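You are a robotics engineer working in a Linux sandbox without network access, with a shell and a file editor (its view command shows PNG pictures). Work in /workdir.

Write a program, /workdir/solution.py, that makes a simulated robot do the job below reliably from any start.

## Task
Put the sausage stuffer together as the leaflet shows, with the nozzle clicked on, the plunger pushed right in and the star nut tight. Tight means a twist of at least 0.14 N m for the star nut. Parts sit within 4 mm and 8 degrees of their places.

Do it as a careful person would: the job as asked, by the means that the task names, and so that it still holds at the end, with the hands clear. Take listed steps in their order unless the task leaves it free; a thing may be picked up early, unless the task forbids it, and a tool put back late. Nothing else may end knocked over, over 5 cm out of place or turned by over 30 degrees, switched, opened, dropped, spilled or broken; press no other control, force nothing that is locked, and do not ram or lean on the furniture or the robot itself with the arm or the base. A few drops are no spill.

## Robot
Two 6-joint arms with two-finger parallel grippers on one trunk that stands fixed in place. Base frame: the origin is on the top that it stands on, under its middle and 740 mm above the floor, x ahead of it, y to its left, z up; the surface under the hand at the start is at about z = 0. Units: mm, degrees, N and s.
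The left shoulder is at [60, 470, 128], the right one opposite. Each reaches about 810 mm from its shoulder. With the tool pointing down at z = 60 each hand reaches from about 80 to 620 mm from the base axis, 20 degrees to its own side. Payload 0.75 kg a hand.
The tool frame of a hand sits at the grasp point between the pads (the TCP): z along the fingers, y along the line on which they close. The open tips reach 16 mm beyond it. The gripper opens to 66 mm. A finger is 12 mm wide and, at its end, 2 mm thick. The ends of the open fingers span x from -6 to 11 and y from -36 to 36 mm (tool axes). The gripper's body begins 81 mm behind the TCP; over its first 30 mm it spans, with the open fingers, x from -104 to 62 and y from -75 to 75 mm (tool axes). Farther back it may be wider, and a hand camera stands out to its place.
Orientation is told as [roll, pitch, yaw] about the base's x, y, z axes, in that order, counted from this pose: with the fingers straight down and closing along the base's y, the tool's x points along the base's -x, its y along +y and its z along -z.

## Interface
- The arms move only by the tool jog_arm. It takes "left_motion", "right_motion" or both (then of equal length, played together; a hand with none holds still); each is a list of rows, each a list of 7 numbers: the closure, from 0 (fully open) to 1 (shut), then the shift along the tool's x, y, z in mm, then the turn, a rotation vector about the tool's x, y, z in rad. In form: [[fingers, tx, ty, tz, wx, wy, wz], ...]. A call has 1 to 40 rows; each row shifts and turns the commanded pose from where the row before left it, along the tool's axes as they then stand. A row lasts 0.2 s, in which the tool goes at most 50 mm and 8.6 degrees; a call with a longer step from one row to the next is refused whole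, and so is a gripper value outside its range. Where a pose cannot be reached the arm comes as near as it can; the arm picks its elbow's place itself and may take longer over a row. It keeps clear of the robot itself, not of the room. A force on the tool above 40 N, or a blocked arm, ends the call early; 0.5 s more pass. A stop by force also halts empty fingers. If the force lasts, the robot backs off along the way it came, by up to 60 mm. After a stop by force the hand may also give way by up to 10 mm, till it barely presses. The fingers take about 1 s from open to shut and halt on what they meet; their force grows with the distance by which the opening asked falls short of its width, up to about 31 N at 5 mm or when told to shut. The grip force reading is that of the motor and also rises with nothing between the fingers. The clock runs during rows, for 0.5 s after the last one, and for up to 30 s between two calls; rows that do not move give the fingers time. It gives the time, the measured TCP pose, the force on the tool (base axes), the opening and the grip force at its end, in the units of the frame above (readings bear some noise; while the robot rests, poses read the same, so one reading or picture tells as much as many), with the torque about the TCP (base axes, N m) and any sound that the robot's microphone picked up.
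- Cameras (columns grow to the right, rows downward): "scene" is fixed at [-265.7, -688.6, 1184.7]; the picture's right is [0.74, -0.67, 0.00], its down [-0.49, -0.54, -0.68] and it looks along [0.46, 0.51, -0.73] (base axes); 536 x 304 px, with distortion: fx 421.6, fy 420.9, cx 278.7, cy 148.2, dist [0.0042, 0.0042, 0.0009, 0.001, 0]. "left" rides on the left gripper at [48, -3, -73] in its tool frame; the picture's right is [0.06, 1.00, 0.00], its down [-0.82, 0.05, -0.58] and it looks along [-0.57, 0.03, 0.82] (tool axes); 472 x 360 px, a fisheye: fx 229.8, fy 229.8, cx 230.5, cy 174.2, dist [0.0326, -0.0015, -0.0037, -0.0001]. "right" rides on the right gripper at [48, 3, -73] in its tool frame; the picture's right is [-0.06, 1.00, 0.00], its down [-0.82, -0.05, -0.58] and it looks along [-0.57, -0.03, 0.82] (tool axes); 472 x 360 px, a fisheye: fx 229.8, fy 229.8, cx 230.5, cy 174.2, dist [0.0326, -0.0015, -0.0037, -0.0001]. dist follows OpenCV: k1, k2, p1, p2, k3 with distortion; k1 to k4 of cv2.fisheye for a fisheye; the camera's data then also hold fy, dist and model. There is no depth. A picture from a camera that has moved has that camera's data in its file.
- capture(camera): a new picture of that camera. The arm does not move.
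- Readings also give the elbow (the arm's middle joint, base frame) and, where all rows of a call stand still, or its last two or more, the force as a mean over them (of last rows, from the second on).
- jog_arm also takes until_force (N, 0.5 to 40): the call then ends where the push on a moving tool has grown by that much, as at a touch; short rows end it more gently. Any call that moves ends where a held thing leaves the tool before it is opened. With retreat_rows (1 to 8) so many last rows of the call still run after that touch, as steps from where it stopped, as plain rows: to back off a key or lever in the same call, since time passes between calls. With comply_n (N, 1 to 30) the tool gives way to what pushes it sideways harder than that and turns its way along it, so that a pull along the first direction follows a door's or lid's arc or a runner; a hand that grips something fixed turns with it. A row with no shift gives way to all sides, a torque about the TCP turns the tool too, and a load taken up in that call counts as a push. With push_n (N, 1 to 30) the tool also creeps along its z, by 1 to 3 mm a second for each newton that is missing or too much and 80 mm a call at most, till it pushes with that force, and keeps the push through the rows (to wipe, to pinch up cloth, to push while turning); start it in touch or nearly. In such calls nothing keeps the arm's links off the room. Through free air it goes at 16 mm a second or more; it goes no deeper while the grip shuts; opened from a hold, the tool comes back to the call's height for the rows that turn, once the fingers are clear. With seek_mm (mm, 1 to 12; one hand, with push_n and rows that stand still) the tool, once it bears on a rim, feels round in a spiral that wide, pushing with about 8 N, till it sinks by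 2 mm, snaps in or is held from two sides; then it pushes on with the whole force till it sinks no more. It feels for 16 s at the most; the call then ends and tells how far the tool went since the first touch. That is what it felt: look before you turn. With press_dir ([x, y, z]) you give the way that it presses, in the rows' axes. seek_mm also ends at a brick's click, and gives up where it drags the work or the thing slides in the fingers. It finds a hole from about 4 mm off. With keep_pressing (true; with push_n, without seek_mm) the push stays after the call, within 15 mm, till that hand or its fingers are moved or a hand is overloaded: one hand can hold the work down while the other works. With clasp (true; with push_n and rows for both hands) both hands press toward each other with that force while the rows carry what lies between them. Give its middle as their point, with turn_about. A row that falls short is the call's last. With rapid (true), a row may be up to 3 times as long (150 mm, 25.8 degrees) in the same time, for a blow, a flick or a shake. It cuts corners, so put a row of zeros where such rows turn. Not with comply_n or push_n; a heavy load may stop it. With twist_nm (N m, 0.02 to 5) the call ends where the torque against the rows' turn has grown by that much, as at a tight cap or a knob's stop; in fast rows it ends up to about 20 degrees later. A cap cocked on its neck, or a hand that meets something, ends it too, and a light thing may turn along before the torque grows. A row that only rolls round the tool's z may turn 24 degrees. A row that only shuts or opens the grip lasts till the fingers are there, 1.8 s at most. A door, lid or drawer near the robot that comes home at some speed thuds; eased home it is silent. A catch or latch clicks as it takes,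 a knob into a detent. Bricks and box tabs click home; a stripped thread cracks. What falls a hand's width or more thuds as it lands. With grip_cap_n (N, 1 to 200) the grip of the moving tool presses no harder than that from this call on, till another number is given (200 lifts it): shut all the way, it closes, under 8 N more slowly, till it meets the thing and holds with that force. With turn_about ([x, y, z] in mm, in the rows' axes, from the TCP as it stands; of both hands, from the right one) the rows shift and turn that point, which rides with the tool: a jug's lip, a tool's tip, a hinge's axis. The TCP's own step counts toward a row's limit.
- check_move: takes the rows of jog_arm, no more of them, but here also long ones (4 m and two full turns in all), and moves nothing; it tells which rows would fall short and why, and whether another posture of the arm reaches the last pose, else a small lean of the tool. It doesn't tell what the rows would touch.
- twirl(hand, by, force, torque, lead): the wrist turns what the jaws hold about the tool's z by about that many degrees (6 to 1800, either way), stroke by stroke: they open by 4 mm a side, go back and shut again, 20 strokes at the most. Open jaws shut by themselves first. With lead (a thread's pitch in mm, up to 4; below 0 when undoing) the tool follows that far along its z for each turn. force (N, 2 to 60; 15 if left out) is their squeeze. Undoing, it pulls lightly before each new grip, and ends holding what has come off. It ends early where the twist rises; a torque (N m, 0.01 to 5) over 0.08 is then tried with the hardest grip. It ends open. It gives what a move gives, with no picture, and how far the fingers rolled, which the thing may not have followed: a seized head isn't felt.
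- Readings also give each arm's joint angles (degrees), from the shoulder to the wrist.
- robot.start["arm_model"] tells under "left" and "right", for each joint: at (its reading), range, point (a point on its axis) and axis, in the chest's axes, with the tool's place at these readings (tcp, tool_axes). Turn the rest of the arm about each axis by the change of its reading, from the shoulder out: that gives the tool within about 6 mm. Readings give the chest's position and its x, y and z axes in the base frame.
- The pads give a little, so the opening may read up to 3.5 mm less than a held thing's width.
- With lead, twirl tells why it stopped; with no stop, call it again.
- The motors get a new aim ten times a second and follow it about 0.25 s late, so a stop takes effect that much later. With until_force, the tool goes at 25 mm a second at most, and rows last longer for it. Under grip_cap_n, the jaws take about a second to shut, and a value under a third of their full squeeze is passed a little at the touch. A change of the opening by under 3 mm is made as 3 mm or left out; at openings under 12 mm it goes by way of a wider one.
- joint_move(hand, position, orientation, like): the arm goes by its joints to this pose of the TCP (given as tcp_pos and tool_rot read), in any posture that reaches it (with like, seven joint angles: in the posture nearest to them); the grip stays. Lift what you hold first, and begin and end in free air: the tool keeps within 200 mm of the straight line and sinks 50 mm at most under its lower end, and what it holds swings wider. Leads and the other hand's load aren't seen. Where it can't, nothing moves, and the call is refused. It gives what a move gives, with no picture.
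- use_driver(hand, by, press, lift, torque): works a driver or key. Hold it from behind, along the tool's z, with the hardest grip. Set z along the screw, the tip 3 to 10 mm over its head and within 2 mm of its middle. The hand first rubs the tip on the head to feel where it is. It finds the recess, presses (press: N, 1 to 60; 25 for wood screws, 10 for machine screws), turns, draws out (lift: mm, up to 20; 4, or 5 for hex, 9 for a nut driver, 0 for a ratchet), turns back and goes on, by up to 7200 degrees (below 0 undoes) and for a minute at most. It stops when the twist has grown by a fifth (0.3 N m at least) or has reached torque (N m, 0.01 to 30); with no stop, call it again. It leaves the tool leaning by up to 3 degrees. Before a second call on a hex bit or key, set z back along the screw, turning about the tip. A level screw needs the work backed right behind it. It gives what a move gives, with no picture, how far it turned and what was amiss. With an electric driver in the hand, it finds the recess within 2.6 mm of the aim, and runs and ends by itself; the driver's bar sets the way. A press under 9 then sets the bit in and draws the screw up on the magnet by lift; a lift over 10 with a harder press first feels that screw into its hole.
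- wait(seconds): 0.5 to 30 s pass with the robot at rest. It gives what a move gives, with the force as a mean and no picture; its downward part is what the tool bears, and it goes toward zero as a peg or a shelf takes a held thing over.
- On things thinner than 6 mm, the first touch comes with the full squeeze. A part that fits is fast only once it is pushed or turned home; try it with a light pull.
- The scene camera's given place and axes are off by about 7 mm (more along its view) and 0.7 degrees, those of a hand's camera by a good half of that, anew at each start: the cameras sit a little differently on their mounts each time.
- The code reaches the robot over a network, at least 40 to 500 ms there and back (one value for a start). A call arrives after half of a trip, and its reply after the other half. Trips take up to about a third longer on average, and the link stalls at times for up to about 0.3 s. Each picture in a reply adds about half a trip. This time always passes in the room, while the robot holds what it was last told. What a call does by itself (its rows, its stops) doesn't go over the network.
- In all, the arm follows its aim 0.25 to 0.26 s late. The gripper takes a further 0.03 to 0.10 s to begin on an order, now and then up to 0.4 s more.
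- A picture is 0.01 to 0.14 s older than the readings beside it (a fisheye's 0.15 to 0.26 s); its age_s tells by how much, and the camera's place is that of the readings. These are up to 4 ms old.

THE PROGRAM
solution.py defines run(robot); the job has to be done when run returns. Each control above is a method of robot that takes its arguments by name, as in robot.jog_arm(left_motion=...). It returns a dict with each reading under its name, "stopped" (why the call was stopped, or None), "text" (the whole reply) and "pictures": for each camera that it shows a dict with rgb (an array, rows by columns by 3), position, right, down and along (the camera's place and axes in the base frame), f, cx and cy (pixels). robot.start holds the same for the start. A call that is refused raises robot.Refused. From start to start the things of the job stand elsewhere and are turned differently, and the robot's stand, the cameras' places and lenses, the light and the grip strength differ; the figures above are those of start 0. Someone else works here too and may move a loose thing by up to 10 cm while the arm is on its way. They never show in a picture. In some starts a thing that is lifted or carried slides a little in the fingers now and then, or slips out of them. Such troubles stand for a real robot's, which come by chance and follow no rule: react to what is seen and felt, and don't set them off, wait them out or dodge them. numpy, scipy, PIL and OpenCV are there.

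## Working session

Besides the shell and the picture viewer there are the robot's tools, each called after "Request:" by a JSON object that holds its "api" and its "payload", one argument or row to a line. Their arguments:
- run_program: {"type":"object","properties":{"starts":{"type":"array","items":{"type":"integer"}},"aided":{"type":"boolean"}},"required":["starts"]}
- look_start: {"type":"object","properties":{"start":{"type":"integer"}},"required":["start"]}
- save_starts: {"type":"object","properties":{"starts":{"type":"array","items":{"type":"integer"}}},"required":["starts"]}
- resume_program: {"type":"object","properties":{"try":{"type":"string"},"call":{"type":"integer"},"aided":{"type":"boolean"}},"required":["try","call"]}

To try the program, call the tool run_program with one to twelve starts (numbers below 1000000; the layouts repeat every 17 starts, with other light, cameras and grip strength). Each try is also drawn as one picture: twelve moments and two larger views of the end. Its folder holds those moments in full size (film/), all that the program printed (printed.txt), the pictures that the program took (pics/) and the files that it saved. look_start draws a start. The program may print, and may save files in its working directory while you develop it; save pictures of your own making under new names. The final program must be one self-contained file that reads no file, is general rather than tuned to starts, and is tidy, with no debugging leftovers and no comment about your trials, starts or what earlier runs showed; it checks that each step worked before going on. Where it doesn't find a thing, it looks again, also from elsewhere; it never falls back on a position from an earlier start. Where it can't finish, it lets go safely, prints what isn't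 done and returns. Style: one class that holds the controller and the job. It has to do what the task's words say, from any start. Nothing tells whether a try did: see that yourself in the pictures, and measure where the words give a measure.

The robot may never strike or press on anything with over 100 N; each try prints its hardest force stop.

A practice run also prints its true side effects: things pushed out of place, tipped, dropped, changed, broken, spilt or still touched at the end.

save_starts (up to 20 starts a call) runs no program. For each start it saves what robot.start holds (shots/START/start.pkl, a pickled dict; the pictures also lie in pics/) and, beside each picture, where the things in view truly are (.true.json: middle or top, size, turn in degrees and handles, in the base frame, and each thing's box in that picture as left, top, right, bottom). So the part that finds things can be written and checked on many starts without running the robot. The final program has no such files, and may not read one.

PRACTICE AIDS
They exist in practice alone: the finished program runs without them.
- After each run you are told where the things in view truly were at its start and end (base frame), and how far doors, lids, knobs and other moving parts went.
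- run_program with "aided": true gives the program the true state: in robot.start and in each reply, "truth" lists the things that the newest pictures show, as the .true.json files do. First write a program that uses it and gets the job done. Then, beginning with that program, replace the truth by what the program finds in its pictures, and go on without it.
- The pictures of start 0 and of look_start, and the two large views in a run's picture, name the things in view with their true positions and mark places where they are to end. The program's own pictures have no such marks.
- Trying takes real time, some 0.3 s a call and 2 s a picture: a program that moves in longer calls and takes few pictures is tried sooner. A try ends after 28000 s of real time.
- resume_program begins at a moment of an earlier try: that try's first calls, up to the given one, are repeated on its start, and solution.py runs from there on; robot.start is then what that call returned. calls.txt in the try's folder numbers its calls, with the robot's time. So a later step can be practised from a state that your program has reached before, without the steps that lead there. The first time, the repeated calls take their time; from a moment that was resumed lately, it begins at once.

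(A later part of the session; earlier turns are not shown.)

Request:
{"api": "run_program", "payload": {
  "starts": [51,52,58,49],
  "aided": true
}}

```text
start 51: the program ran to its end; ended at 894 s after 601 calls; force stops 0; side effects: none; picture: runs/062_start51/film.png
truly, at the start (base frame, mm): stuffer barrel middle [273.0, 259.0, 42.0], turned 10.0 degrees; plunger middle [308.0, -132.0, 33.0], turned -83.0 degrees; stuffer lever middle [570.0, -306.0, 8.0], turned -90.0 degrees; sausage nozzle middle [446.0, 379.0, 30.0], turned -141.0 degrees; star nut middle [448.0, 276.0, 11.0], turned 154.0 degrees; barrel rest middle [269.0, 260.0, 15.0], turned -80.0 degrees; plunger rest middle [307.0, -124.0, 14.0], turned -83.0 degrees; nozzle rest middle [444.0, 374.0, 13.0], turned -121.0 degrees; leaflet middle [703.0, 117.0, 133.0], turned -89.0 degrees; lever rest middle [561.0, -272.0, 8.0], turned 180.0 degrees
truly, at the end (base frame, mm): stuffer barrel middle [420.0, 119.0, 68.0], turned -1.0 degrees; plunger middle [420.0, 58.0, 68.0], turned -90.0 degrees; stuffer lever middle [400.0, -21.0, 78.0], turned 144.0 degrees; sausage nozzle middle [420.0, 225.0, 68.0], turned -4.0 degrees; star nut middle [448.0, 276.0, 11.0], turned 154.0 degrees; nozzle rest middle [444.0, 374.0, 13.0], turned -121.0 degrees; barrel rest middle [269.0, 260.0, 15.0], turned -80.0 degrees; lever rest middle [561.0, -272.0, 8.0], turned 180.0 degrees; plunger rest middle [304.0, -125.0, 14.0], turned -84.0 degrees

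start 52: the program ran to its end; ended at 1120 s after 734 calls; force stops 0; side effects: none; picture: runs/062_start52/film.png
truly, at the start (base frame, mm): stuffer barrel middle [238.0, 155.0, 42.0], turned 30.0 degrees; plunger middle [207.0, -64.0, 33.0], turned -109.0 degrees; stuffer lever middle [388.0, -239.0, 8.0], turned -69.0 degrees; sausage nozzle middle [289.0, 354.0, 30.0], turned -108.0 degrees; star nut middle [447.0, 273.0, 11.0], turned 78.0 degrees; nozzle rest middle [289.0, 348.0, 13.0], turned -88.0 degrees; plunger rest middle [210.0, -57.0, 14.0], turned -109.0 degrees; barrel rest middle [234.0, 155.0, 15.0], turned -60.0 degrees; lever rest middle [411.0, -235.0, 8.0], turned -169.0 degrees; leaflet middle [693.0, -14.0, 133.0], turned -89.0 degrees
truly, at the end (base frame, mm): stuffer barrel middle [419.0, 119.0, 68.0], turned -1.0 degrees; plunger middle [419.0, 58.0, 68.0], turned -90.0 degrees; stuffer lever middle [401.0, -21.0, 78.0], turned 144.0 degrees; sausage nozzle middle [419.0, 225.0, 68.0], turned -178.0 degrees; star nut middle [447.0, 273.0, 11.0], turned 78.0 degrees; nozzle rest middle [289.0, 348.0, 13.0], turned -88.0 degrees; lever rest middle [411.0, -235.0, 8.0], turned -169.0 degrees; barrel rest middle [234.0, 155.0, 15.0], turned -60.0 degrees

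start 58: the program ran to its end; ended at 924 s after 699 calls; force stops 0; side effects: none; picture: runs/062_start58/film.png
truly, at the start (base frame, mm): stuffer barrel middle [227.0, 212.0, 42.0], turned 33.0 degrees; plunger middle [199.0, -20.0, 33.0], turned -66.0 degrees; stuffer lever middle [431.0, -126.0, 6.0], turned -136.0 degrees; sausage nozzle middle [463.0, 399.0, 30.0], turned -146.0 degrees; star nut middle [547.0, 420.0, 11.0], turned -43.0 degrees; barrel rest middle [223.0, 212.0, 15.0], turned -57.0 degrees; nozzle rest middle [460.0, 395.0, 13.0], turned -126.0 degrees; leaflet middle [649.0, 166.0, 133.0], turned -92.0 degrees; plunger rest middle [196.0, -13.0, 14.0], turned -66.0 degrees
truly, at the end (base frame, mm): stuffer barrel middle [420.0, 219.0, 68.0], turned -1.0 degrees; plunger middle [420.0, 159.0, 68.0], turned -90.0 degrees; stuffer lever middle [400.0, 80.0, 78.0], turned 143.0 degrees; sausage nozzle middle [420.0, 325.0, 68.0], turned -37.0 degrees; star nut middle [547.0, 420.0, 11.0], turned -43.0 degrees; nozzle rest middle [459.0, 395.0, 13.0], turned -125.0 degrees; barrel rest middle [224.0, 212.0, 15.0], turned -57.0 degrees; lever rest middle [486.0, -195.0, 8.0], turned -178.0 degrees

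start 49: the program ran to its end; ended at 1001 s after 684 calls; force stops 1, the hardest at 44 N; side effects: none; picture: runs/062_start49/film.png
truly, at the start (base frame, mm): stuffer barrel middle [192.0, 80.0, 42.0], turned -22.0 degrees; plunger middle [120.0, -192.0, 33.0], turned -66.0 degrees; stuffer lever middle [467.0, -201.0, 6.0], turned 87.0 degrees; sausage nozzle middle [136.0, 237.0, 30.0], turned -80.0 degrees; star nut middle [440.0, 162.0, 11.0], turned 42.0 degrees; barrel rest middle [189.0, 83.0, 15.0], turned -112.0 degrees; nozzle rest middle [138.0, 232.0, 13.0], turned -60.0 degrees; plunger rest middle [116.0, -185.0, 14.0], turned -66.0 degrees; lever rest middle [380.0, -390.0, 8.0], turned 180.0 degrees; leaflet middle [601.0, 15.0, 133.0], turned -90.0 degrees
truly, at the end (base frame, mm): stuffer barrel middle [320.0, 19.0, 68.0], turned -1.0 degrees; plunger middle [320.0, -42.0, 68.0], turned -90.0 degrees; stuffer lever middle [300.0, -120.0, 78.0], turned 144.0 degrees; sausage nozzle middle [320.0, 125.0, 68.0], turned -1.0 degrees; star nut middle [440.0, 162.0, 11.0], turned 42.0 degrees; lever rest middle [380.0, -390.0, 8.0], turned 180.0 degrees; nozzle rest middle [138.0, 232.0, 13.0], turned -60.0 degrees; meat basin middle [580.0, 480.0, 36.0], turned -90.0 degrees; plunger rest middle [104.0, -135.0, 14.0], turned -60.0 degrees
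```

```bash
cd /workdir; for s in 51 52 58 49; do echo "== $s"; grep -E "Setback|gauge9|stands|leans|laid|attitude#|TEXT" runs/062_start$s/dbg.txt | cut -c1-175; done
```

```text
== 51
   [184] TEXT None ['heard: snap']
Setback INJECT plunger 2 16.0 3.8
Setback INJECT plunger 200 15.2 32.6
  gauge9#45,46 s0.66 w139 l0.00 [420.2 -72.7 112.4] ypr -89.6 0.5 -0.5 plunger 1 [-0.6  0.3 -0.2  0.1 -0.2 -0.1]
  attitude#56,57 s0.75 w312 l0.00 [ 567.  -303.7    8.2] ypr -89.8 -0.2 -0.4 lever 0.41
Setback INJECT lever 2 24.0 3.3
Setback INJECT lever 200 23.2 30.7
  gauge9#64 s0.88 w178 l0.00 [ 565.9 -305.5  120.3] ypr -93.3 -69.0 -0.3 lever 15 [-0.8 -0.9 -1.5  1.4 68.9 -1.9]
Setback while putting the lever on: the lever has swung in the fingers
564s [383] stands -68.96 11.52 [-0.1, -0.6, -0.5]
565s [384] leans -68.96 [ 0.2  0.6  3.  -0.3  0.3 -0.3] [7.0, 1.0, 0.0]
566s [385] leans -60.35 [-1.5  1.3  0.1 -0.   0.2 -0.4] [2.1, -0.3, -0.5]
568s [386] leans -51.73 [-2.8  1.7 -5.   0.5  0.1 -0.6] [0.1, -0.4, -0.6]
570s [387] leans -43.11 [-5.6  2.5 -8.3  0.7  0.1 -0.7] [-2.4, 0.6, 3.9]
571s [388] leans -34.49 [-8.2  1.6 -8.4  1.   0.  -0.7] [1.6, 1.8, 3.7]
573s [389] leans -25.87 [-5.9  1.2 -8.9  1.3  0.1 -0.6] [1.1, -0.4, 2.1]
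575s [390] leans -17.25 [-5.6  0.3 -7.3  1.1  0.3 -0.4] [0.2, 0.1, 1.5]
577s [391] leans -8.63 [-2.9 -0.  -7.3  0.8  0.2 -0.8] [-2.3, -0.4, 0.7]
579s [392] leans -0.01 [-1.6 -1.5 -8.7  1.3  0.3 -0.5] [1.3, 0.5, 2.9]
589s [399] laid [-0.3  1.   3.6  0.   0.1  0. ]
  attitude#69,70 s0.76 w317 l0.00 [ 567.5 -304.5    8.2] ypr -90.1 -0.4 -0.9 lever 0.97
686s [453] laid [ 0.9  0.3  2.4  0.1 -0.   0. ]
  attitude#79,80 s0.81 w336 l0.00 [217.2 -41.1   5.9] ypr 44.9 1.4 -0.6 lever 1.5
== 52
   [172] TEXT None ['heard: snap']
Setback INJECT plunger 2 15.8 4.0
Setback INJECT plunger 200 15.0 32.9
  gauge9#43 s0.54 w45 l0.00 [213.2 -81.2 161. ] ypr -108.8 71.1 -0.2 plunger 15 [ 16.6   3.4 -20.7  -1.2 -70.5   0.5]
Setback while putting the plunger in: the plunger has swung in the fingers
  gauge9#44 s0.46 w61 l0.00 [223.  -68.3 151.2] ypr -105.1 39.0 1.6 plunger 15 [-15.7   4.8  10.3   5.7  31.9   1.8]
  gauge9#45 s0.37 w79 l0.00 [232.1 -63.8 184.8] ypr -105.1 -35.6 -4.6 plunger 15 [ 13.6  11.6  28.4  -2.2 105.9  10. ]
353s [235] stands 69.73 -1.02 [-0.6, -1.8, 0.5]
354s [236] leans 69.73 [ 0.4 -0.5  3.7  0.1  0.3 -0.1] [2.5, 8.6, 0.2]
355s [237] leans 61.01 [-1.3 -0.8  2.5  0.   0.2 -0.1] [2.8, 7.3, 0.2]
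357s [238] leans 52.3 [-0.8 -0.4  2.1  0.1  0.1 -0.1] [3.1, 7.6, -0.8]
358s [239] leans 43.58 [-1.1 -0.5  1.6  0.  -0.1  0. ] [1.9, 6.3, -1.1]
360s [240] leans 34.87 [-1.1 -0.5  2.3  0.1 -0.1  0.1] [3.3, 6.5, -0.7]
361s [241] leans 26.15 [-4.6 -0.3 -2.1  0.1 -1.2 -0.2] [2.5, 6.8, 1.4]
363s [242] leans 17.43 [-5.9  0.3 -3.3 -0.1 -1.3 -0.1] [2.2, 4.3, 2.2]
365s [243] leans 8.72 [-6.3 -0.7 -3.1 -0.1 -1.2 -0.4] [0.0, 1.3, 3.4]
376s [252] laid [-0.7  0.4  1.1  0.  -0.4  0.1]
  attitude#47,48 s0.77 w0 l0.00 [214.9 -60.7  33. ] ypr -109.5 -0.1 -1.9 plunger 1.87
  gauge9#54,55 s0.69 w149 l0.00 [428.5 -66.3 111.2] ypr -88.8 0.1 -1.5 plunger 1 [-2.5 -0.5 -1.2 -1.5 -0.6 -0. ]
  attitude#65,66 s0.69 w313 l0.00 [ 397.9 -233.6    9.4] ypr -68.3 -0.2 -0.1 lever 0.27
Setback INJECT lever 2 24.0 3.6
Setback INJECT lever 200 23.5 30.7
645s [441] laid [ 1.7 -0.3  1.6  0.1  0.3  0.1]
  attitude#76,77 s0.71 w330 l0.00 [305.6 -40.9   5.7] ypr 89.9 1.0 -0.4 lever 1.1
Setback while checking lever and plunger again: the lever does not sit in its place
Setback while checking lever and plunger again: the lever does not sit in its place
Setback while checking lever and plunger again: the lever does not sit in its place
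Setback while checking lever and plunger again: the lever does not sit in its place
Setback while checking lever and plunger again: the lever does not sit in its place
Setback while checking lever and plunger again: the lever does not sit in its place
Setback while checking lever and plunger again: the lever does not sit in its place
Setback while checking lever and plunger again: the lever does not sit in its place
Setback while checking lever and plunger again: the lever does not sit in its place
Setback while checking lever and plunger again: the lever does not sit in its place
== 58
Setback while seating the barrel: the barrel's collar rests on the cradle
   [211] TEXT None ['heard: snap']
Setback INJECT plunger 2 15.9 2.1
Setback INJECT plunger 200 15.2 28.2
  gauge9#47 s0.46 w73 l0.00 [195.3 -11.9 169.3] ypr -64.5 -34.2 1.0 plunger 15 [-11.9   0.2 -10.3   1.5  34.9   0.5]
Setback while putting the plunger in: the plunger does not show in the fingers
  gauge9#48 s0.45 w72 l0.00 [196.  -12.7 169.8] ypr -64.9 -35.4 0.9 plunger 15 [-10.6  -0.1 -11.5   1.4  36.    0. ]
  gauge9#49 s0.40 w93 l0.00 [201.5 -24.2 181.3] ypr -64.1 -52.8 4.2 plunger 15 [ 4.1  0.4 16.6  5.2 17.3 -0.7]
352s [269] stands -32.21 -1.15 [-1.5, -2.4, 2.5]
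353s [270] leans -32.21 [-0.4  1.2  0.9 -0.3 -0.2  0.1] [0.9, -0.4, 2.9]
354s [271] leans -28.19 [ 0.9 -0.9 -1.   0.1 -0.6  0.6] [-1.0, -4.6, 3.0]
355s [272] leans -24.16 [ 2.4 -0.7 -0.6  0.1 -0.1  0.3] [-2.2, -5.3, 2.5]
356s [273] leans -20.13 [ 1.9 -2.  -2.1  0.3 -0.6  0.6] [-0.6, -4.9, 3.8]
357s [274] leans -16.11 [ 3.  -1.  -0.3  0.2 -0.5  0.4] [-0.9, -4.3, 2.6]
358s [275] leans -12.08 [ 3.3 -0.3 -0.3 -0.  -0.2  0.3] [-1.9, -5.0, 2.0]
359s [276] leans -8.05 [ 3.7 -0.7 -0.1  0.  -0.1  0.3] [-1.6, -4.3, 2.2]
368s [283] laid [-1.3  2.   7.3  0.5  0.5 -0.4]
  attitude#51,52 s0.73 w0 l0.00 [201.2 -19.6  36.3] ypr -66.7 -8.9 -0.2 plunger 8.93
  gauge9#58,59 s0.64 w152 l0.00 [420.   33.  115.6] ypr -89.7 0.3 -1.2 plunger 1 [-3.5 -0.8 -1.1 -1.1 -0.4  0.2]
  gauge9#62,63 s0.68 w119 l0.00 [421.5  29.1  70.1] ypr -89.1 1.6 -1.6 plunger 1 [-0.6 -0.1  0.2 -1.  -0.1  0.1]
  attitude#69,70 s0.67 w311 l0.00 [ 432.5 -121.5    5. ] ypr -135.3 1.6 -0.5 lever 1.72
Setback INJECT lever 2 24.2 2.8
Setback INJECT lever 200 23.7 26.2
  gauge9#77 s0.81 w154 l0.00 [ 433.2 -121.   116.7] ypr -126.9 -66.1 3.7 lever 15 [-1.7 -1.2 -2.5  1.  68.2  0.2]
Setback while putting the lever on: the lever has swung in the fingers
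629s [496] stands -68.31 -4.9 [-1.0, 0.1, 3.4]
630s [497] leans -68.31 [-2.3 -1.5 -1.9 -0.  -0.6 -0. ] [5.3, 4.2, 3.7]
631s [498] leans -59.77 [ 0.2 -1.1 -0.9  0.1 -0.4 -0. ] [-3.4, -2.8, 0.0]
633s [499] leans -51.23 [ 1.4 -0.7  0.8  0.1  0.1 -0. ] [-4.6, -4.0, -1.7]
634s [500] leans -42.69 [ 2.  -0.2  1.6  0.1  0.6  0. ] [-4.3, -4.5, -0.9]
635s [501] leans -34.16 [ 1.2  0.8  1.   0.1  0.5 -0. ] [-4.8, -4.3, -0.8]
637s [502] leans -25.62 [ 2.5 -0.5  2.   0.   0.6  0.2] [-5.7, -4.2, -0.9]
638s [503] leans -17.08 [ 2.6 -0.7  2.3 -0.   0.7  0.2] [-4.8, -4.7, 0.2]
639s [504] leans -8.54 [ 2.3 -0.1  2.2 -0.1  0.7  0. ] [-5.4, -5.3, -0.6]
649s [512] laid [ 0.6 -0.   3.2  0.1 -0.3 -0. ]
  attitude#82,83 s0.69 w285 l0.00 [ 430.4 -120.1    4.8] ypr -134.8 1.8 -0.6 lever 1.88
744s [571] laid [-2.3  0.6  1.   0.6  1.2  0. ]
  attitude#92,93 s0.80 w355 l0.00 [291.2 -32.6   5.5] ypr 105.0 1.4 0.0 lever 1.37
== 49
   [169] TEXT None ['heard: snap']
Setback INJECT plunger 2 15.8 4.0
Setback INJECT plunger 200 15.0 33.0
  gauge9#45 s0.53 w99 l0.00 [ 109.3 -185.   169.7] ypr -67.7 -9.3 -4.8 plunger 15 [ -9.9  -3.  -13.2  -4.7   9.3  -0.2]
  gauge9#46 s0.49 w103 l0.00 [ 313.  -172.7  163.7] ypr -85.0 -51.0 4.8 plunger 15 [-15.5  -6.   16.9   3.5  49.7   0.8]
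Setback while putting the plunger in: the plunger has swung in the fingers
  gauge9#47 s0.52 w71 l0.00 [ 315.5 -172.2  165.2] ypr -85.4 -49.4 3.6 plunger 1 [ 0.8 -0.1  2.4 -1.4 -0.3 -0.2]
  gauge9#48 s0.48 w110 l0.00 [ 312.4 -155.7  174.4] ypr -91.8 -31.0 2.5 plunger 1 [-17.1  -2.    3.1   1.4 -13.8  -3.7]
328s [222] stands -51.05 12.14 [-1.1, -11.5, 19.0]
329s [223] leans -51.05 [-1.1 -0.1 -2.1  0.2 -0.4 -0.9] [-0.1, -0.7, 10.6]
330s [224] leans -44.67 [-3.4 -3.2 -3.6  0.8 -1.1 -0.1] [0.0, -6.9, 12.2]
331s [225] leans -38.29 [-2.3 -4.9 -7.1  1.1 -1.2 -0.4] [0.3, -12.2, 21.2]
333s [226] leans -31.91 [ 1.1 -1.6  1.7  0.2 -0.1  0. ] [0.8, -0.9, 2.8]
334s [227] leans -25.53 [ 1.9 -0.5  2.3 -0.3  0.6  0.1] [-1.5, -4.3, 0.9]
335s [228] leans -19.15 [ 1.7  0.1  2.4 -0.3  0.5  0.1] [-0.2, -4.8, 1.6]
336s [229] leans -12.77 [ 1.7 -0.1  2.7 -0.1  0.5  0.1] [-0.8, -4.3, 1.3]
337s [230] leans -6.39 [ 1.3 -0.2  2.6 -0.1  0.5  0.2] [0.2, -3.3, 1.5]
338s [231] leans -0.01 [ 1.   0.3  2.   0.1  0.4 -0.2] [0.7, -0.8, 2.6]
346s [238] laid [-2.1  0.9  6.8 -0.6  0.3  0. ]
  attitude#50,51 s0.60 w0 l0.00 [ 123.4 -185.7   34.1] ypr -67.2 2.5 -22.7 plunger 22.87
   [262] TEXT stopped in row 1 (right hand): the force on the tool passed its limit at 44 N (the readings are from after the stop); the commanded pose is now the measured one 
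Setback while putting the plunger in: stopped in row 1 (right hand): the force on the tool passed its limit at 44 N (the readings are from after the stop); the commanded pose 
   [263] TEXT None ['stops so far: 1, the hardest at 44 N']
   [264] TEXT None ['stops so far: 1, the hardest at 44 N']
   [265] TEXT None ['stops so far: 1, the hardest at 44 N']
   [266] TEXT None ['stops so far: 1, the hardest at 44 N']
   [267] TEXT None ['stops so far: 1, the hardest at 44 N']
   [268] TEXT None ['stops so far: 1, the hardest at 44 N']
   [269] TEXT None ['stops so far: 1, the hardest at 44 N']
   [270] TEXT None ['stops so far: 1, the hardest at 44 N']
   [272] TEXT None ['stops so far: 1, the hardest at 44 N']
   [273] TEXT None ['stops so far: 1, the hardest at 44 N']
   [275] TEXT None ['stops so far: 1, the hardest at 44 N']
   [276] TEXT None ['stops so far: 1, the hardest at 44 N']
  attitude#55,56 s0.28 w0 l0.00 [ 131.  -181.4   32.4] ypr -81.8 3.2 -71.3 plunger 71.61
   [278] TEXT None ['stops so far: 1, the hardest at 44 N']
   [279] TEXT None ['stops so far: 1, the hardest at 44 N']
   [281] TEXT None ['stops so far: 1, the hardest at 44 N']
   [282] TEXT None ['stops so far: 1, the hardest at 44 N']
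   [284] TEXT None ['stops so far: 1, the hardest at 44 N']
   [285] TEXT None ['stops so far: 1, the hardest at 44 N']
   [287] TEXT None ['stops so far: 1, the hardest at 44 N']
   [288] TEXT None ['stops so far: 1, the hardest at 44 N']
  attitude#59,60 s0.77 w0 l0.00 [ 131.6 -178.1   34.5] ypr -81.6 6.4 -71.1 plunger 72.25
   [290] TEXT None ['stops so far: 1, the hardest at 44 N']
   [291] TEXT None ['stops so far: 1, the hardest at 44 N']
   [293] TEXT None ['stops so far: 1, the hardest at 44 N']
   [294] TEXT None ['stops so far: 1, the hardest at 44 N']
   [296] TEXT None ['stops so far: 1, the hardest at 44 N']
   [297] TEXT None ['stops so far: 1, the hardest at 44 N']
   [298] TEXT None ['stops so far: 1, the hardest at 44 N']
   [300] TEXT None ['stops so far: 1, the hardest at 44 N']
   [301] TEXT None ['stops so far: 1, the hardest at 44 N']
   [302] TEXT None ['stops so far: 1, the hardest at 44 N']
   [303] TEXT None ['stops so far: 1, the hardest at 44 N']
   [304] TEXT None ['stops so far: 1, the hardest at 44 N']
   [305] TEXT None ['stops so far: 1, the hardest at 44 N']
   [307] TEXT None ['stops so far: 1, the hardest at 44 N']
   [308] TEXT None ['stops so far: 1, the hardest at 44 N']
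   [310] TEXT None ['stops so far: 1, the hardest at 44 N']
   [311] TEXT None ['stops so far: 1, the hardest at 44 N']
   [312] TEXT None ['stops so far: 1, the hardest at 44 N']
   [313] TEXT None ['stops so far: 1, the hardest at 44 N']
   [314] TEXT None ['stops so far: 1, the hardest at 44 N']
   [315] TEXT None ['stops so far: 1, the hardest at 44 N']
   [316] TEXT None ['stops so far: 1, the hardest at 44 N']
   [317] TEXT None ['stops so far: 1, the hardest at 44 N']
   [318] TEXT None ['stops so far: 1, the hardest at 44 N']
   [320] TEXT None ['stops so far: 1, the hardest at 44 N']
   [321] TEXT None ['stops so far: 1, the hardest at 44 N']
   [322] TEXT None ['stops so far: 1, the hardest at 44 N']
   [323] TEXT None ['stops so far: 1, the hardest at 44 N']
   [325] TEXT None ['stops so far: 1, the hardest at 44 N']
   [326] TEXT None ['stops so far: 1, the hardest at 44 N']
   [327] TEXT None ['stops so far: 1, the hardest at 44 N']
   [328] TEXT None ['stops so far: 1, the hardest at 44 N']
480s [328] laid [-0.9  0.1  2.3  0.6  0.1  0.1]
   [329] TEXT None ['stops so far: 1, the hardest at 44 N']
   [330] TEXT None ['stops so far: 1, the hardest at 44 N']
   [331] TEXT None ['stops so far: 1, the hardest at 44 N']
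   [332] TEXT None ['stops so far: 1, the hardest at 44 N']
   [333] TEXT None ['stops so far: 1, the hardest at 44 N']
   [334] TEXT None ['stops so far: 1, the hardest at 44 N']
   [336] TEXT None ['stops so far: 1, the hardest at 44 N']
   [337] TEXT None ['stops so far: 1, the hardest at 44 N']
   [339] TEXT None ['stops so far: 1, the hardest at 44 N']
   [340] TEXT None ['stops so far: 1, the hardest at 44 N']
  attitude#69,70 s0.62 w0 l0.00 [ 276.8 -273.1   17.1] ypr 151.6 -4.9 -79.6 plunger 80.84
   [342] TEXT None ['stops so far: 1, the hardest at 44 N']
   [343] TEXT None ['stops so far: 1, the hardest at 44 N']
   [345] TEXT None ['stops so far: 1, the hardest at 44 N']
   [346] TEXT None ['stops so far: 1, the hardest at 44 N']
   [348] TEXT None ['stops so far: 1, the hardest at 44 N']
   [349] TEXT None ['stops so far: 1, the hardest at 44 N']
   [350] TEXT None ['stops so far: 1, the hardest at 44 N']
   [352] TEXT None ['stops so far: 1, the hardest at 44 N']
   [353] TEXT None ['stops so far: 1, the hardest at 44 N']
   [354] TEXT None ['stops so far: 1, the hardest at 44 N']
   [356] TEXT None ['stops so far: 1, the hardest at 44 N']
   [357] TEXT None ['stops so far: 1, the hardest at 44 N']
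   [359] TEXT None ['stops so far: 1, the hardest at 44 N']
   [360] TEXT None ['stops so far: 1, the hardest at 44 N']
   [361] TEXT None ['stops so far: 1, the hardest at 44 N']
   [362] TEXT None ['stops so far: 1, the hardest at 44 N']
   [363] TEXT None ['stops so far: 1, the hardest at 44 N']
   [365] TEXT None ['stops so far: 1, the hardest at 44 N']
   [366] TEXT None ['stops so far: 1, the hardest at 44 N']
   [368] TEXT None ['stops so far: 1, the hardest at 44 N']
   [369] TEXT None ['stops so far: 1, the hardest at 44 N']
   [370] TEXT None ['stops so far: 1, the hardest at 44 N']
   [371] TEXT None ['stops so far: 1, the hardest at 44 N']
   [372] TEXT None ['stops so far: 1, the hardest at 44 N']
   [373] TEXT None ['stops so far: 1, the hardest at 44 N']
546s [373] laid [ 2.6  2.4 -1.8  0.9 -1.5  0.1]
   [374] TEXT None ['stops so far: 1, the hardest at 44 N']
   [375] TEXT None ['stops so far: 1, the hardest at 44 N']
   [376] TEXT None ['stops so far: 1, the hardest at 44 N']
   [377] TEXT None ['stops so far: 1, the hardest at 44 N']
   [378] TEXT None ['stops so far: 1, the hardest at 44 N']
   [379] TEXT None ['stops so far: 1, the hardest at 44 N']
   [380] TEXT None ['stops so far: 1, the hardest at 44 N']
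   [382] TEXT None ['stops so far: 1, the hardest at 44 N']
   [383] TEXT None ['stops so far: 1, the hardest at 44 N']
   [385] TEXT None ['stops so far: 1, the hardest at 44 N']
   [386] TEXT None ['stops so far: 1, the hardest at 44 N']
  attitude#79,80 s0.69 w0 l0.00 [ 284.5 -477.4   19.1] ypr 134.5 -4.7 -85.2 plunger 91.05
< truncated 3 characters >[388] TEXT None ['stops so far: 1, the hardest at 44 N']
   [389] TEXT None ['stops so far: 1, the hardest at 44 N']
   [390] TEXT None ['stops so far: 1, the hardest at 44 N']
   [391] TEXT None ['stops so far: 1, the hardest at 44 N']
   [392] TEXT None ['stops so far: 1, the hardest at 44 N']
   [394] TEXT None ['stops so far: 1, the hardest at 44 N']
   [395] TEXT None ['stops so far: 1, the hardest at 44 N']
   [396] TEXT None ['stops so far: 1, the hardest at 44 N']
   [398] TEXT None ['stops so far: 1, the hardest at 44 N']
   [399] TEXT None ['stops so far: 1, the hardest at 44 N']
   [401] TEXT None ['stops so far: 1, the hardest at 44 N']
   [402] TEXT None ['stops so far: 1, the hardest at 44 N']
   [403] TEXT None ['stops so far: 1, the hardest at 44 N']
   [404] TEXT None ['stops so far: 1, the hardest at 44 N']
   [405] TEXT None ['stops so far: 1, the hardest at 44 N']
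   [406] TEXT None ['stops so far: 1, the hardest at 44 N']
   [407] TEXT None ['stops so far: 1, the hardest at 44 N']
   [408] TEXT None ['stops so far: 1, the hardest at 44 N']
   [409] TEXT None ['stops so far: 1, the hardest at 44 N']
   [410] TEXT None ['stops so far: 1, the hardest at 44 N']
   [411] TEXT None ['stops so far: 1, the hardest at 44 N']
   [412] TEXT None ['stops so far: 1, the hardest at 44 N']
   [413] TEXT None ['stops so far: 1, the hardest at 44 N']
   [414] TEXT None ['stops so far: 1, the hardest at 44 N']
   [415] TEXT None ['stops so far: 1, the hardest at 44 N']
   [416] TEXT None ['stops so far: 1, the hardest at 44 N']
   [418] TEXT None ['stops so far: 1, the hardest at 44 N']
   [419] TEXT None ['stops so far: 1, the hardest at 44 N']
   [421] TEXT None ['stops so far: 1, the hardest at 44 N']
   [422] TEXT None ['stops so far: 1, the hardest at 44 N']
  attitude#85,86 s0.77 w0 l0.00 [ 270.1 -486.3   19.1] ypr 137.7 -4.5 -4.4 plunger 6.33
   [424] TEXT None ['stops so far: 1, the hardest at 44 N']
   [425] TEXT None ['stops so far: 1, the hardest at 44 N']
   [426] TEXT None ['stops so far: 1, the hardest at 44 N']
   [428] TEXT None ['stops so far: 1, the hardest at 44 N']
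   [429] TEXT None ['stops so far: 1, the hardest at 44 N']
   [430] TEXT None ['stops so far: 1, the hardest at 44 N']
   [432] TEXT None ['stops so far: 1, the hardest at 44 N']
   [433] TEXT None ['stops so far: 1, the hardest at 44 N']
   [435] TEXT None ['stops so far: 1, the hardest at 44 N']
   [436] TEXT None ['stops so far: 1, the hardest at 44 N']
   [437] TEXT None ['stops so far: 1, the hardest at 44 N']
   [438] TEXT None ['stops so far: 1, the hardest at 44 N']
   [439] TEXT None ['stops so far: 1, the hardest at 44 N']
   [441] TEXT None ['stops so far: 1, the hardest at 44 N']
   [442] TEXT None ['stops so far: 1, the hardest at 44 N']
   [443] TEXT None ['stops so far: 1, the hardest at 44 N']
   [444] TEXT None ['stops so far: 1, the hardest at 44 N']
   [446] TEXT None ['stops so far: 1, the hardest at 44 N']
   [447] TEXT None ['stops so far: 1, the hardest at 44 N']
   [448] TEXT None ['stops so far: 1, the hardest at 44 N']
   [449] TEXT None ['stops so far: 1, the hardest at 44 N']
   [450] TEXT None ['stops so far: 1, the hardest at 44 N']
   [451] TEXT None ['stops so far: 1, the hardest at 44 N']
   [452] TEXT None ['stops so far: 1, the hardest at 44 N']
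   [454] TEXT None ['stops so far: 1, the hardest at 44 N']
   [456] TEXT None ['stops so far: 1, the hardest at 44 N']
   [457] TEXT None ['stops so far: 1, the hardest at 44 N']
   [458] TEXT None ['stops so far: 1, the hardest at 44 N']
   [459] TEXT None ['stops so far: 1, the hardest at 44 N']
   [460] TEXT None ['stops so far: 1, the hardest at 44 N']
   [461] TEXT None ['stops so far: 1, the hardest at 44 N']
   [462] TEXT None ['stops so far: 1, the hardest at 44 N']
   [463] TEXT None ['stops so far: 1, the hardest at 44 N']
   [464] TEXT None ['stops so far: 1, the hardest at 44 N']
   [465] TEXT None ['stops so far: 1, the hardest at 44 N']
   [466] TEXT None ['stops so far: 1, the hardest at 44 N']
   [467] TEXT None ['stops so far: 1, the hardest at 44 N']
   [468] TEXT None ['stops so far: 1, the hardest at 44 N']
   [469] TEXT None ['stops so far: 1, the hardest at 44 N']
   [471] TEXT None ['stops so far: 1, the hardest at 44 N']
   [473] TEXT None ['stops so far: 1, the hardest at 44 N']
   [474] TEXT None ['stops so far: 1, the hardest at 44 N']
   [476] TEXT None ['stops so far: 1, the hardest at 44 N']
   [478] TEXT None ['stops so far: 1, the hardest at 44 N']
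   [479] TEXT None ['stops so far: 1, the hardest at 44 N']
   [480] TEXT None ['stops so far: 1, the hardest at 44 N']
   [481] TEXT None ['stops so far: 1, the hardest at 44 N']
   [482] TEXT None ['stops so far: 1, the hardest at 44 N']
   [483] TEXT None ['stops so far: 1, the hardest at 44 N']
   [484] TEXT None ['stops so far: 1, the hardest at 44 N']
   [485] TEXT None ['stops so far: 1, the hardest at 44 N']
   [486] TEXT None ['stops so far: 1, the hardest at 44 N']
   [487] TEXT None ['stops so far: 1, the hardest at 44 N']
   [488] TEXT None ['stops so far: 1, the hardest at 44 N']
   [489] TEXT None ['stops so far: 1, the hardest at 44 N']
   [490] TEXT None ['stops so far: 1, the hardest at 44 N']
   [491] TEXT None ['stops so far: 1, the hardest at 44 N']
   [492] TEXT None ['stops so far: 1, the hardest at 44 N']
   [493] TEXT None ['stops so far: 1, the hardest at 44 N']
   [494] TEXT None ['stops so far: 1, the hardest at 44 N']
   [495] TEXT None ['stops so far: 1, the hardest at 44 N']
   [497] TEXT None ['stops so far: 1, the hardest at 44 N']
   [499] TEXT None ['stops so far: 1, the hardest at 44 N']
   [500] TEXT None ['stops so far: 1, the hardest at 44 N']
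   [501] TEXT None ['stops so far: 1, the hardest at 44 N']
   [502] TEXT None ['stops so far: 1, the hardest at 44 N']
   [503] TEXT None ['stops so far: 1, the hardest at 44 N']
   [504] TEXT None ['stops so far: 1, the hardest at 44 N']
   [505] TEXT None ['stops so far: 1, the hardest at 44 N']
   [506] TEXT None ['stops so far: 1, the hardest at 44 N']
   [507] TEXT None ['stops so far: 1, the hardest at 44 N']
   [509] TEXT None ['stops so far: 1, the hardest at 44 N']
   [510] TEXT None ['stops so far: 1, the hardest at 44 N']
   [511] TEXT None ['stops so far: 1, the hardest at 44 N']
   [512] TEXT None ['stops so far: 1, the hardest at 44 N']
   [513] TEXT None ['stops so far: 1, the hardest at 44 N']
   [514] TEXT None ['stops so far: 1, the hardest at 44 N']
   [515] TEXT None ['stops so far: 1, the hardest at 44 N']
   [516] TEXT None ['stops so far: 1, the hardest at 44 N']
   [517] TEXT None ['stops so far: 1, the hardest at 44 N']
   [518] TEXT None ['stops so far: 1, the hardest at 44 N']
   [519] TEXT None ['stops so far: 1, the hardest at 44 N']
   [520] TEXT None ['stops so far: 1, the hardest at 44 N']
   [521] TEXT None ['stops so far: 1, the hardest at 44 N']
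   [522] TEXT None ['stops so far: 1, the hardest at 44 N']
   [524] TEXT None ['stops so far: 1, the hardest at 44 N']
   [525] TEXT None ['stops so far: 1, the hardest at 44 N']
   [527] TEXT None ['stops so far: 1, the hardest at 44 N']
   [528] TEXT None ['stops so far: 1, the hardest at 44 N']
   [530] TEXT None ['stops so far: 1, the hardest at 44 N']
   [531] TEXT None ['stops so far: 1, the hardest at 44 N']
  attitude#103,104 s0.80 w342 l0.00 [ 463.8 -204.9    7.4] ypr 86.0 1.0 -0.5 lever 1.11
   [533] TEXT None ['stops so far: 1, the hardest at 44 N']
   [534] TEXT None ['stops so far: 1, the hardest at 44 N']
   [535] TEXT None ['stops so far: 1, the hardest at 44 N']
   [536] TEXT None ['stops so far: 1, the hardest at 44 N']
   [537] TEXT None ['stops so far: 1, the hardest at 44 N']
   [538] TEXT None ['stops so far: 1, the hardest at 44 N']
   [540] TEXT None ['stops so far: 1, the hardest at 44 N']
   [541] TEXT None ['stops so far: 1, the hardest at 44 N']
   [542] TEXT None ['stops so far: 1, the hardest at 44 N']
   [543] TEXT None ['stops so far: 1, the hardest at 44 N']
   [545] TEXT None ['stops so far: 1, the hardest at 44 N']
   [546] TEXT None ['stops so far: 1, the hardest at 44 N']
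   [547] TEXT None ['stops so far: 1, the hardest at 44 N']
   [548] TEXT None ['stops so far: 1, the hardest at 44 N']
   [549] TEXT None ['stops so far: 1, the hardest at 44 N']
   [550] TEXT None ['stops so far: 1, the hardest at 44 N']
   [551] TEXT None ['stops so far: 1, the hardest at 44 N']
   [552] TEXT None ['stops so far: 1, the hardest at 44 N']
   [553] TEXT None ['stops so far: 1, the hardest at 44 N']
   [554] TEXT None ['stops so far: 1, the hardest at 44 N']
   [555] TEXT None ['stops so far: 1, the hardest at 44 N']
   [556] TEXT None ['stops so far: 1, the hardest at 44 N']
   [558] TEXT None ['stops so far: 1, the hardest at 44 N']
   [559] TEXT None ['stops so far: 1, the hardest at 44 N']
   [560] TEXT None ['stops so far: 1, the hardest at 44 N']
   [561] TEXT None ['stops so far: 1, the hardest at 44 N']
   [562] TEXT None ['stops so far: 1, the hardest at 44 N']
   [563] TEXT None ['stops so far: 1, the hardest at 44 N']
Setback while putting the lever on: the fingers land on something by the lever
   [564] TEXT None ['stops so far: 1, the hardest at 44 N']
   [565] TEXT None ['stops so far: 1, the hardest at 44 N']
   [566] TEXT None ['stops so far: 1, the hardest at 44 N']
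   [567] TEXT None ['stops so far: 1, the hardest at 44 N']
   [568] TEXT None ['stops so far: 1, the hardest at 44 N']
   [569] TEXT None ['stops so far: 1, the hardest at 44 N']
   [570] TEXT None ['stops so far: 1, the hardest at 44 N']
   [571] TEXT None ['stops so far: 1, the hardest at 44 N']
   [572] TEXT None ['stops so far: 1, the hardest at 44 N']
   [573] TEXT None ['stops so far: 1, the hardest at 44 N']
   [575] TEXT None ['stops so far: 1, the hardest at 44 N']
   [576] TEXT None ['stops so far: 1, the hardest at 44 N']
   [578] TEXT None ['stops so far: 1, the hardest at 44 N']
   [579] TEXT None ['stops so far: 1, the hardest at 44 N']
   [580] TEXT None ['stops so far: 1, the hardest at 44 N']
   [582] TEXT None ['stops so far: 1, the hardest at 44 N']
   [583] TEXT None ['stops so far: 1, the hardest at 44 N']
   [585] TEXT None ['stops so far: 1, the hardest at 44 N']
   [586] TEXT None ['stops so far: 1, the hardest at 44 N']
  attitude#111,112 s0.80 w360 l0.00 [ 463.4 -205.2    7.1] ypr 86.2 0.7 -0.2 lever 0.7
   [588] TEXT None ['stops so far: 1, the hardest at 44 N']
   [589] TEXT None ['stops so far: 1, the hardest at 44 N']
   [590] TEXT None ['stops so far: 1, the hardest at 44 N']
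   [591] TEXT None ['stops so far: 1, the hardest at 44 N']
   [592] TEXT None ['stops so far: 1, the hardest at 44 N']
   [593] TEXT None ['stops so far: 1, the hardest at 44 N']
   [595] TEXT None ['stops so far: 1, the hardest at 44 N']
   [596] TEXT None ['stops so far: 1, the hardest at 44 N']
   [597] TEXT None ['stops so far: 1, the hardest at 44 N']
   [598] TEXT None ['stops so far: 1, the hardest at 44 N']
   [600] TEXT None ['stops so far: 1, the hardest at 44 N']
   [601] TEXT None ['stops so far: 1, the hardest at 44 N']
   [602] TEXT None ['stops so far: 1, the hardest at 44 N']
   [604] TEXT None ['stops so far: 1, the hardest at 44 N']
   [605] TEXT None ['stops so far: 1, the hardest at 44 N']
   [606] TEXT None ['stops so far: 1, the hardest at 44 N']
   [607] TEXT None ['stops so far: 1, the hardest at 44 N']
   [608] TEXT None ['stops so far: 1, the hardest at 44 N']
   [610] TEXT None ['stops so far: 1, the hardest at 44 N']
   [611] TEXT None ['stops so far: 1, the hardest at 44 N']
Setback INJECT lever 2 24.0 3.2
   [612] TEXT None ['stops so far: 1, the hardest at 44 N']
Setback INJECT lever 200 23.5 31.2
   [613] TEXT None ['stops so far: 1, the hardest at 44 N']
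   [615] TEXT None ['stops so far: 1, the hardest at 44 N']
   [616] TEXT None ['stops so far: 1, the hardest at 44 N']
   [617] TEXT None ['stops so far: 1, the hardest at 44 N']
   [618] TEXT None ['stops so far: 1, the hardest at 44 N']
   [620] TEXT None ['stops so far: 1, the hardest at 44 N']
   [621] TEXT None ['stops so far: 1, the hardest at 44 N']
   [622] TEXT None ['stops so far: 1, the hardest at 44 N']
   [624] TEXT None ['stops so far: 1, the hardest at 44 N']
   [626] TEXT None ['stops so far: 1, the hardest at 44 N']
   [627] TEXT None ['stops so far: 1, the hardest at 44 N']
   [629] TEXT None ['stops so far: 1, the hardest at 44 N']
   [631] TEXT None ['stops so far: 1, the hardest at 44 N']
   [632] TEXT None ['stops so far: 1, the hardest at 44 N']
   [633] TEXT None ['stops so far: 1, the hardest at 44 N']
   [635] TEXT None ['stops so far: 1, the hardest at 44 N']
   [637] TEXT None ['stops so far: 1, the hardest at 44 N']
   [638] TEXT None ['stops so far: 1, the hardest at 44 N']
   [639] TEXT None ['stops so far: 1, the hardest at 44 N']
   [640] TEXT None ['stops so far: 1, the hardest at 44 N']
   [641] TEXT None ['stops so far: 1, the hardest at 44 N']
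   [642] TEXT None ['stops so far: 1, the hardest at 44 N']
   [644] TEXT None ['stops so far: 1, the hardest at 44 N']
   [646] TEXT None ['stops so far: 1, the hardest at 44 N']
   [647] TEXT None ['stops so far: 1, the hardest at 44 N']
   [648] TEXT None ['stops so far: 1, the hardest at 44 N']
   [649] TEXT None ['stops so far: 1, the hardest at 44 N']
   [650] TEXT None ['stops so far: 1, the hardest at 44 N']
   [651] TEXT None ['stops so far: 1, the hardest at 44 N']
   [652] TEXT None ['stops so far: 1, the hardest at 44 N']
   [653] TEXT None ['stops so far: 1, the hardest at 44 N']
   [655] TEXT None ['stops so far: 1, the hardest at 44 N']
   [657] TEXT None ['stops so far: 1, the hardest at 44 N']
   [658] TEXT None ['stops so far: 1, the hardest at 44 N']
   [659] TEXT None ['stops so far: 1, the hardest at 44 N']
   [660] TEXT None ['stops so far: 1, the hardest at 44 N']
   [661] TEXT None ['stops so far: 1, the hardest at 44 N']
   [663] TEXT None ['stops so far: 1, the hardest at 44 N']
   [665] TEXT None ['stops so far: 1, the hardest at 44 N']
   [666] TEXT None ['stops so far: 1, the hardest at 44 N']
   [667] TEXT None ['stops so far: 1, the hardest at 44 N']
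   [668] TEXT None ['stops so far: 1, the hardest at 44 N']
   [670] TEXT None ['stops so far: 1, the hardest at 44 N']
   [671] TEXT None ['stops so far: 1, the hardest at 44 N']
   [673] TEXT None ['stops so far: 1, the hardest at 44 N']
   [674] TEXT None ['stops so far: 1, the hardest at 44 N']
   [675] TEXT None ['stops so far: 1, the hardest at 44 N']
   [677] TEXT None ['stops so far: 1, the hardest at 44 N']
   [678] TEXT None ['stops so far: 1, the hardest at 44 N']
   [679] TEXT None ['stops so far: 1, the hardest at 44 N']
   [681] TEXT None ['stops so far: 1, the hardest at 44 N']
   [682] TEXT None ['stops so far: 1, the hardest at 44 N']
   [684] TEXT None ['stops so far: 1, the hardest at 44 N']
```

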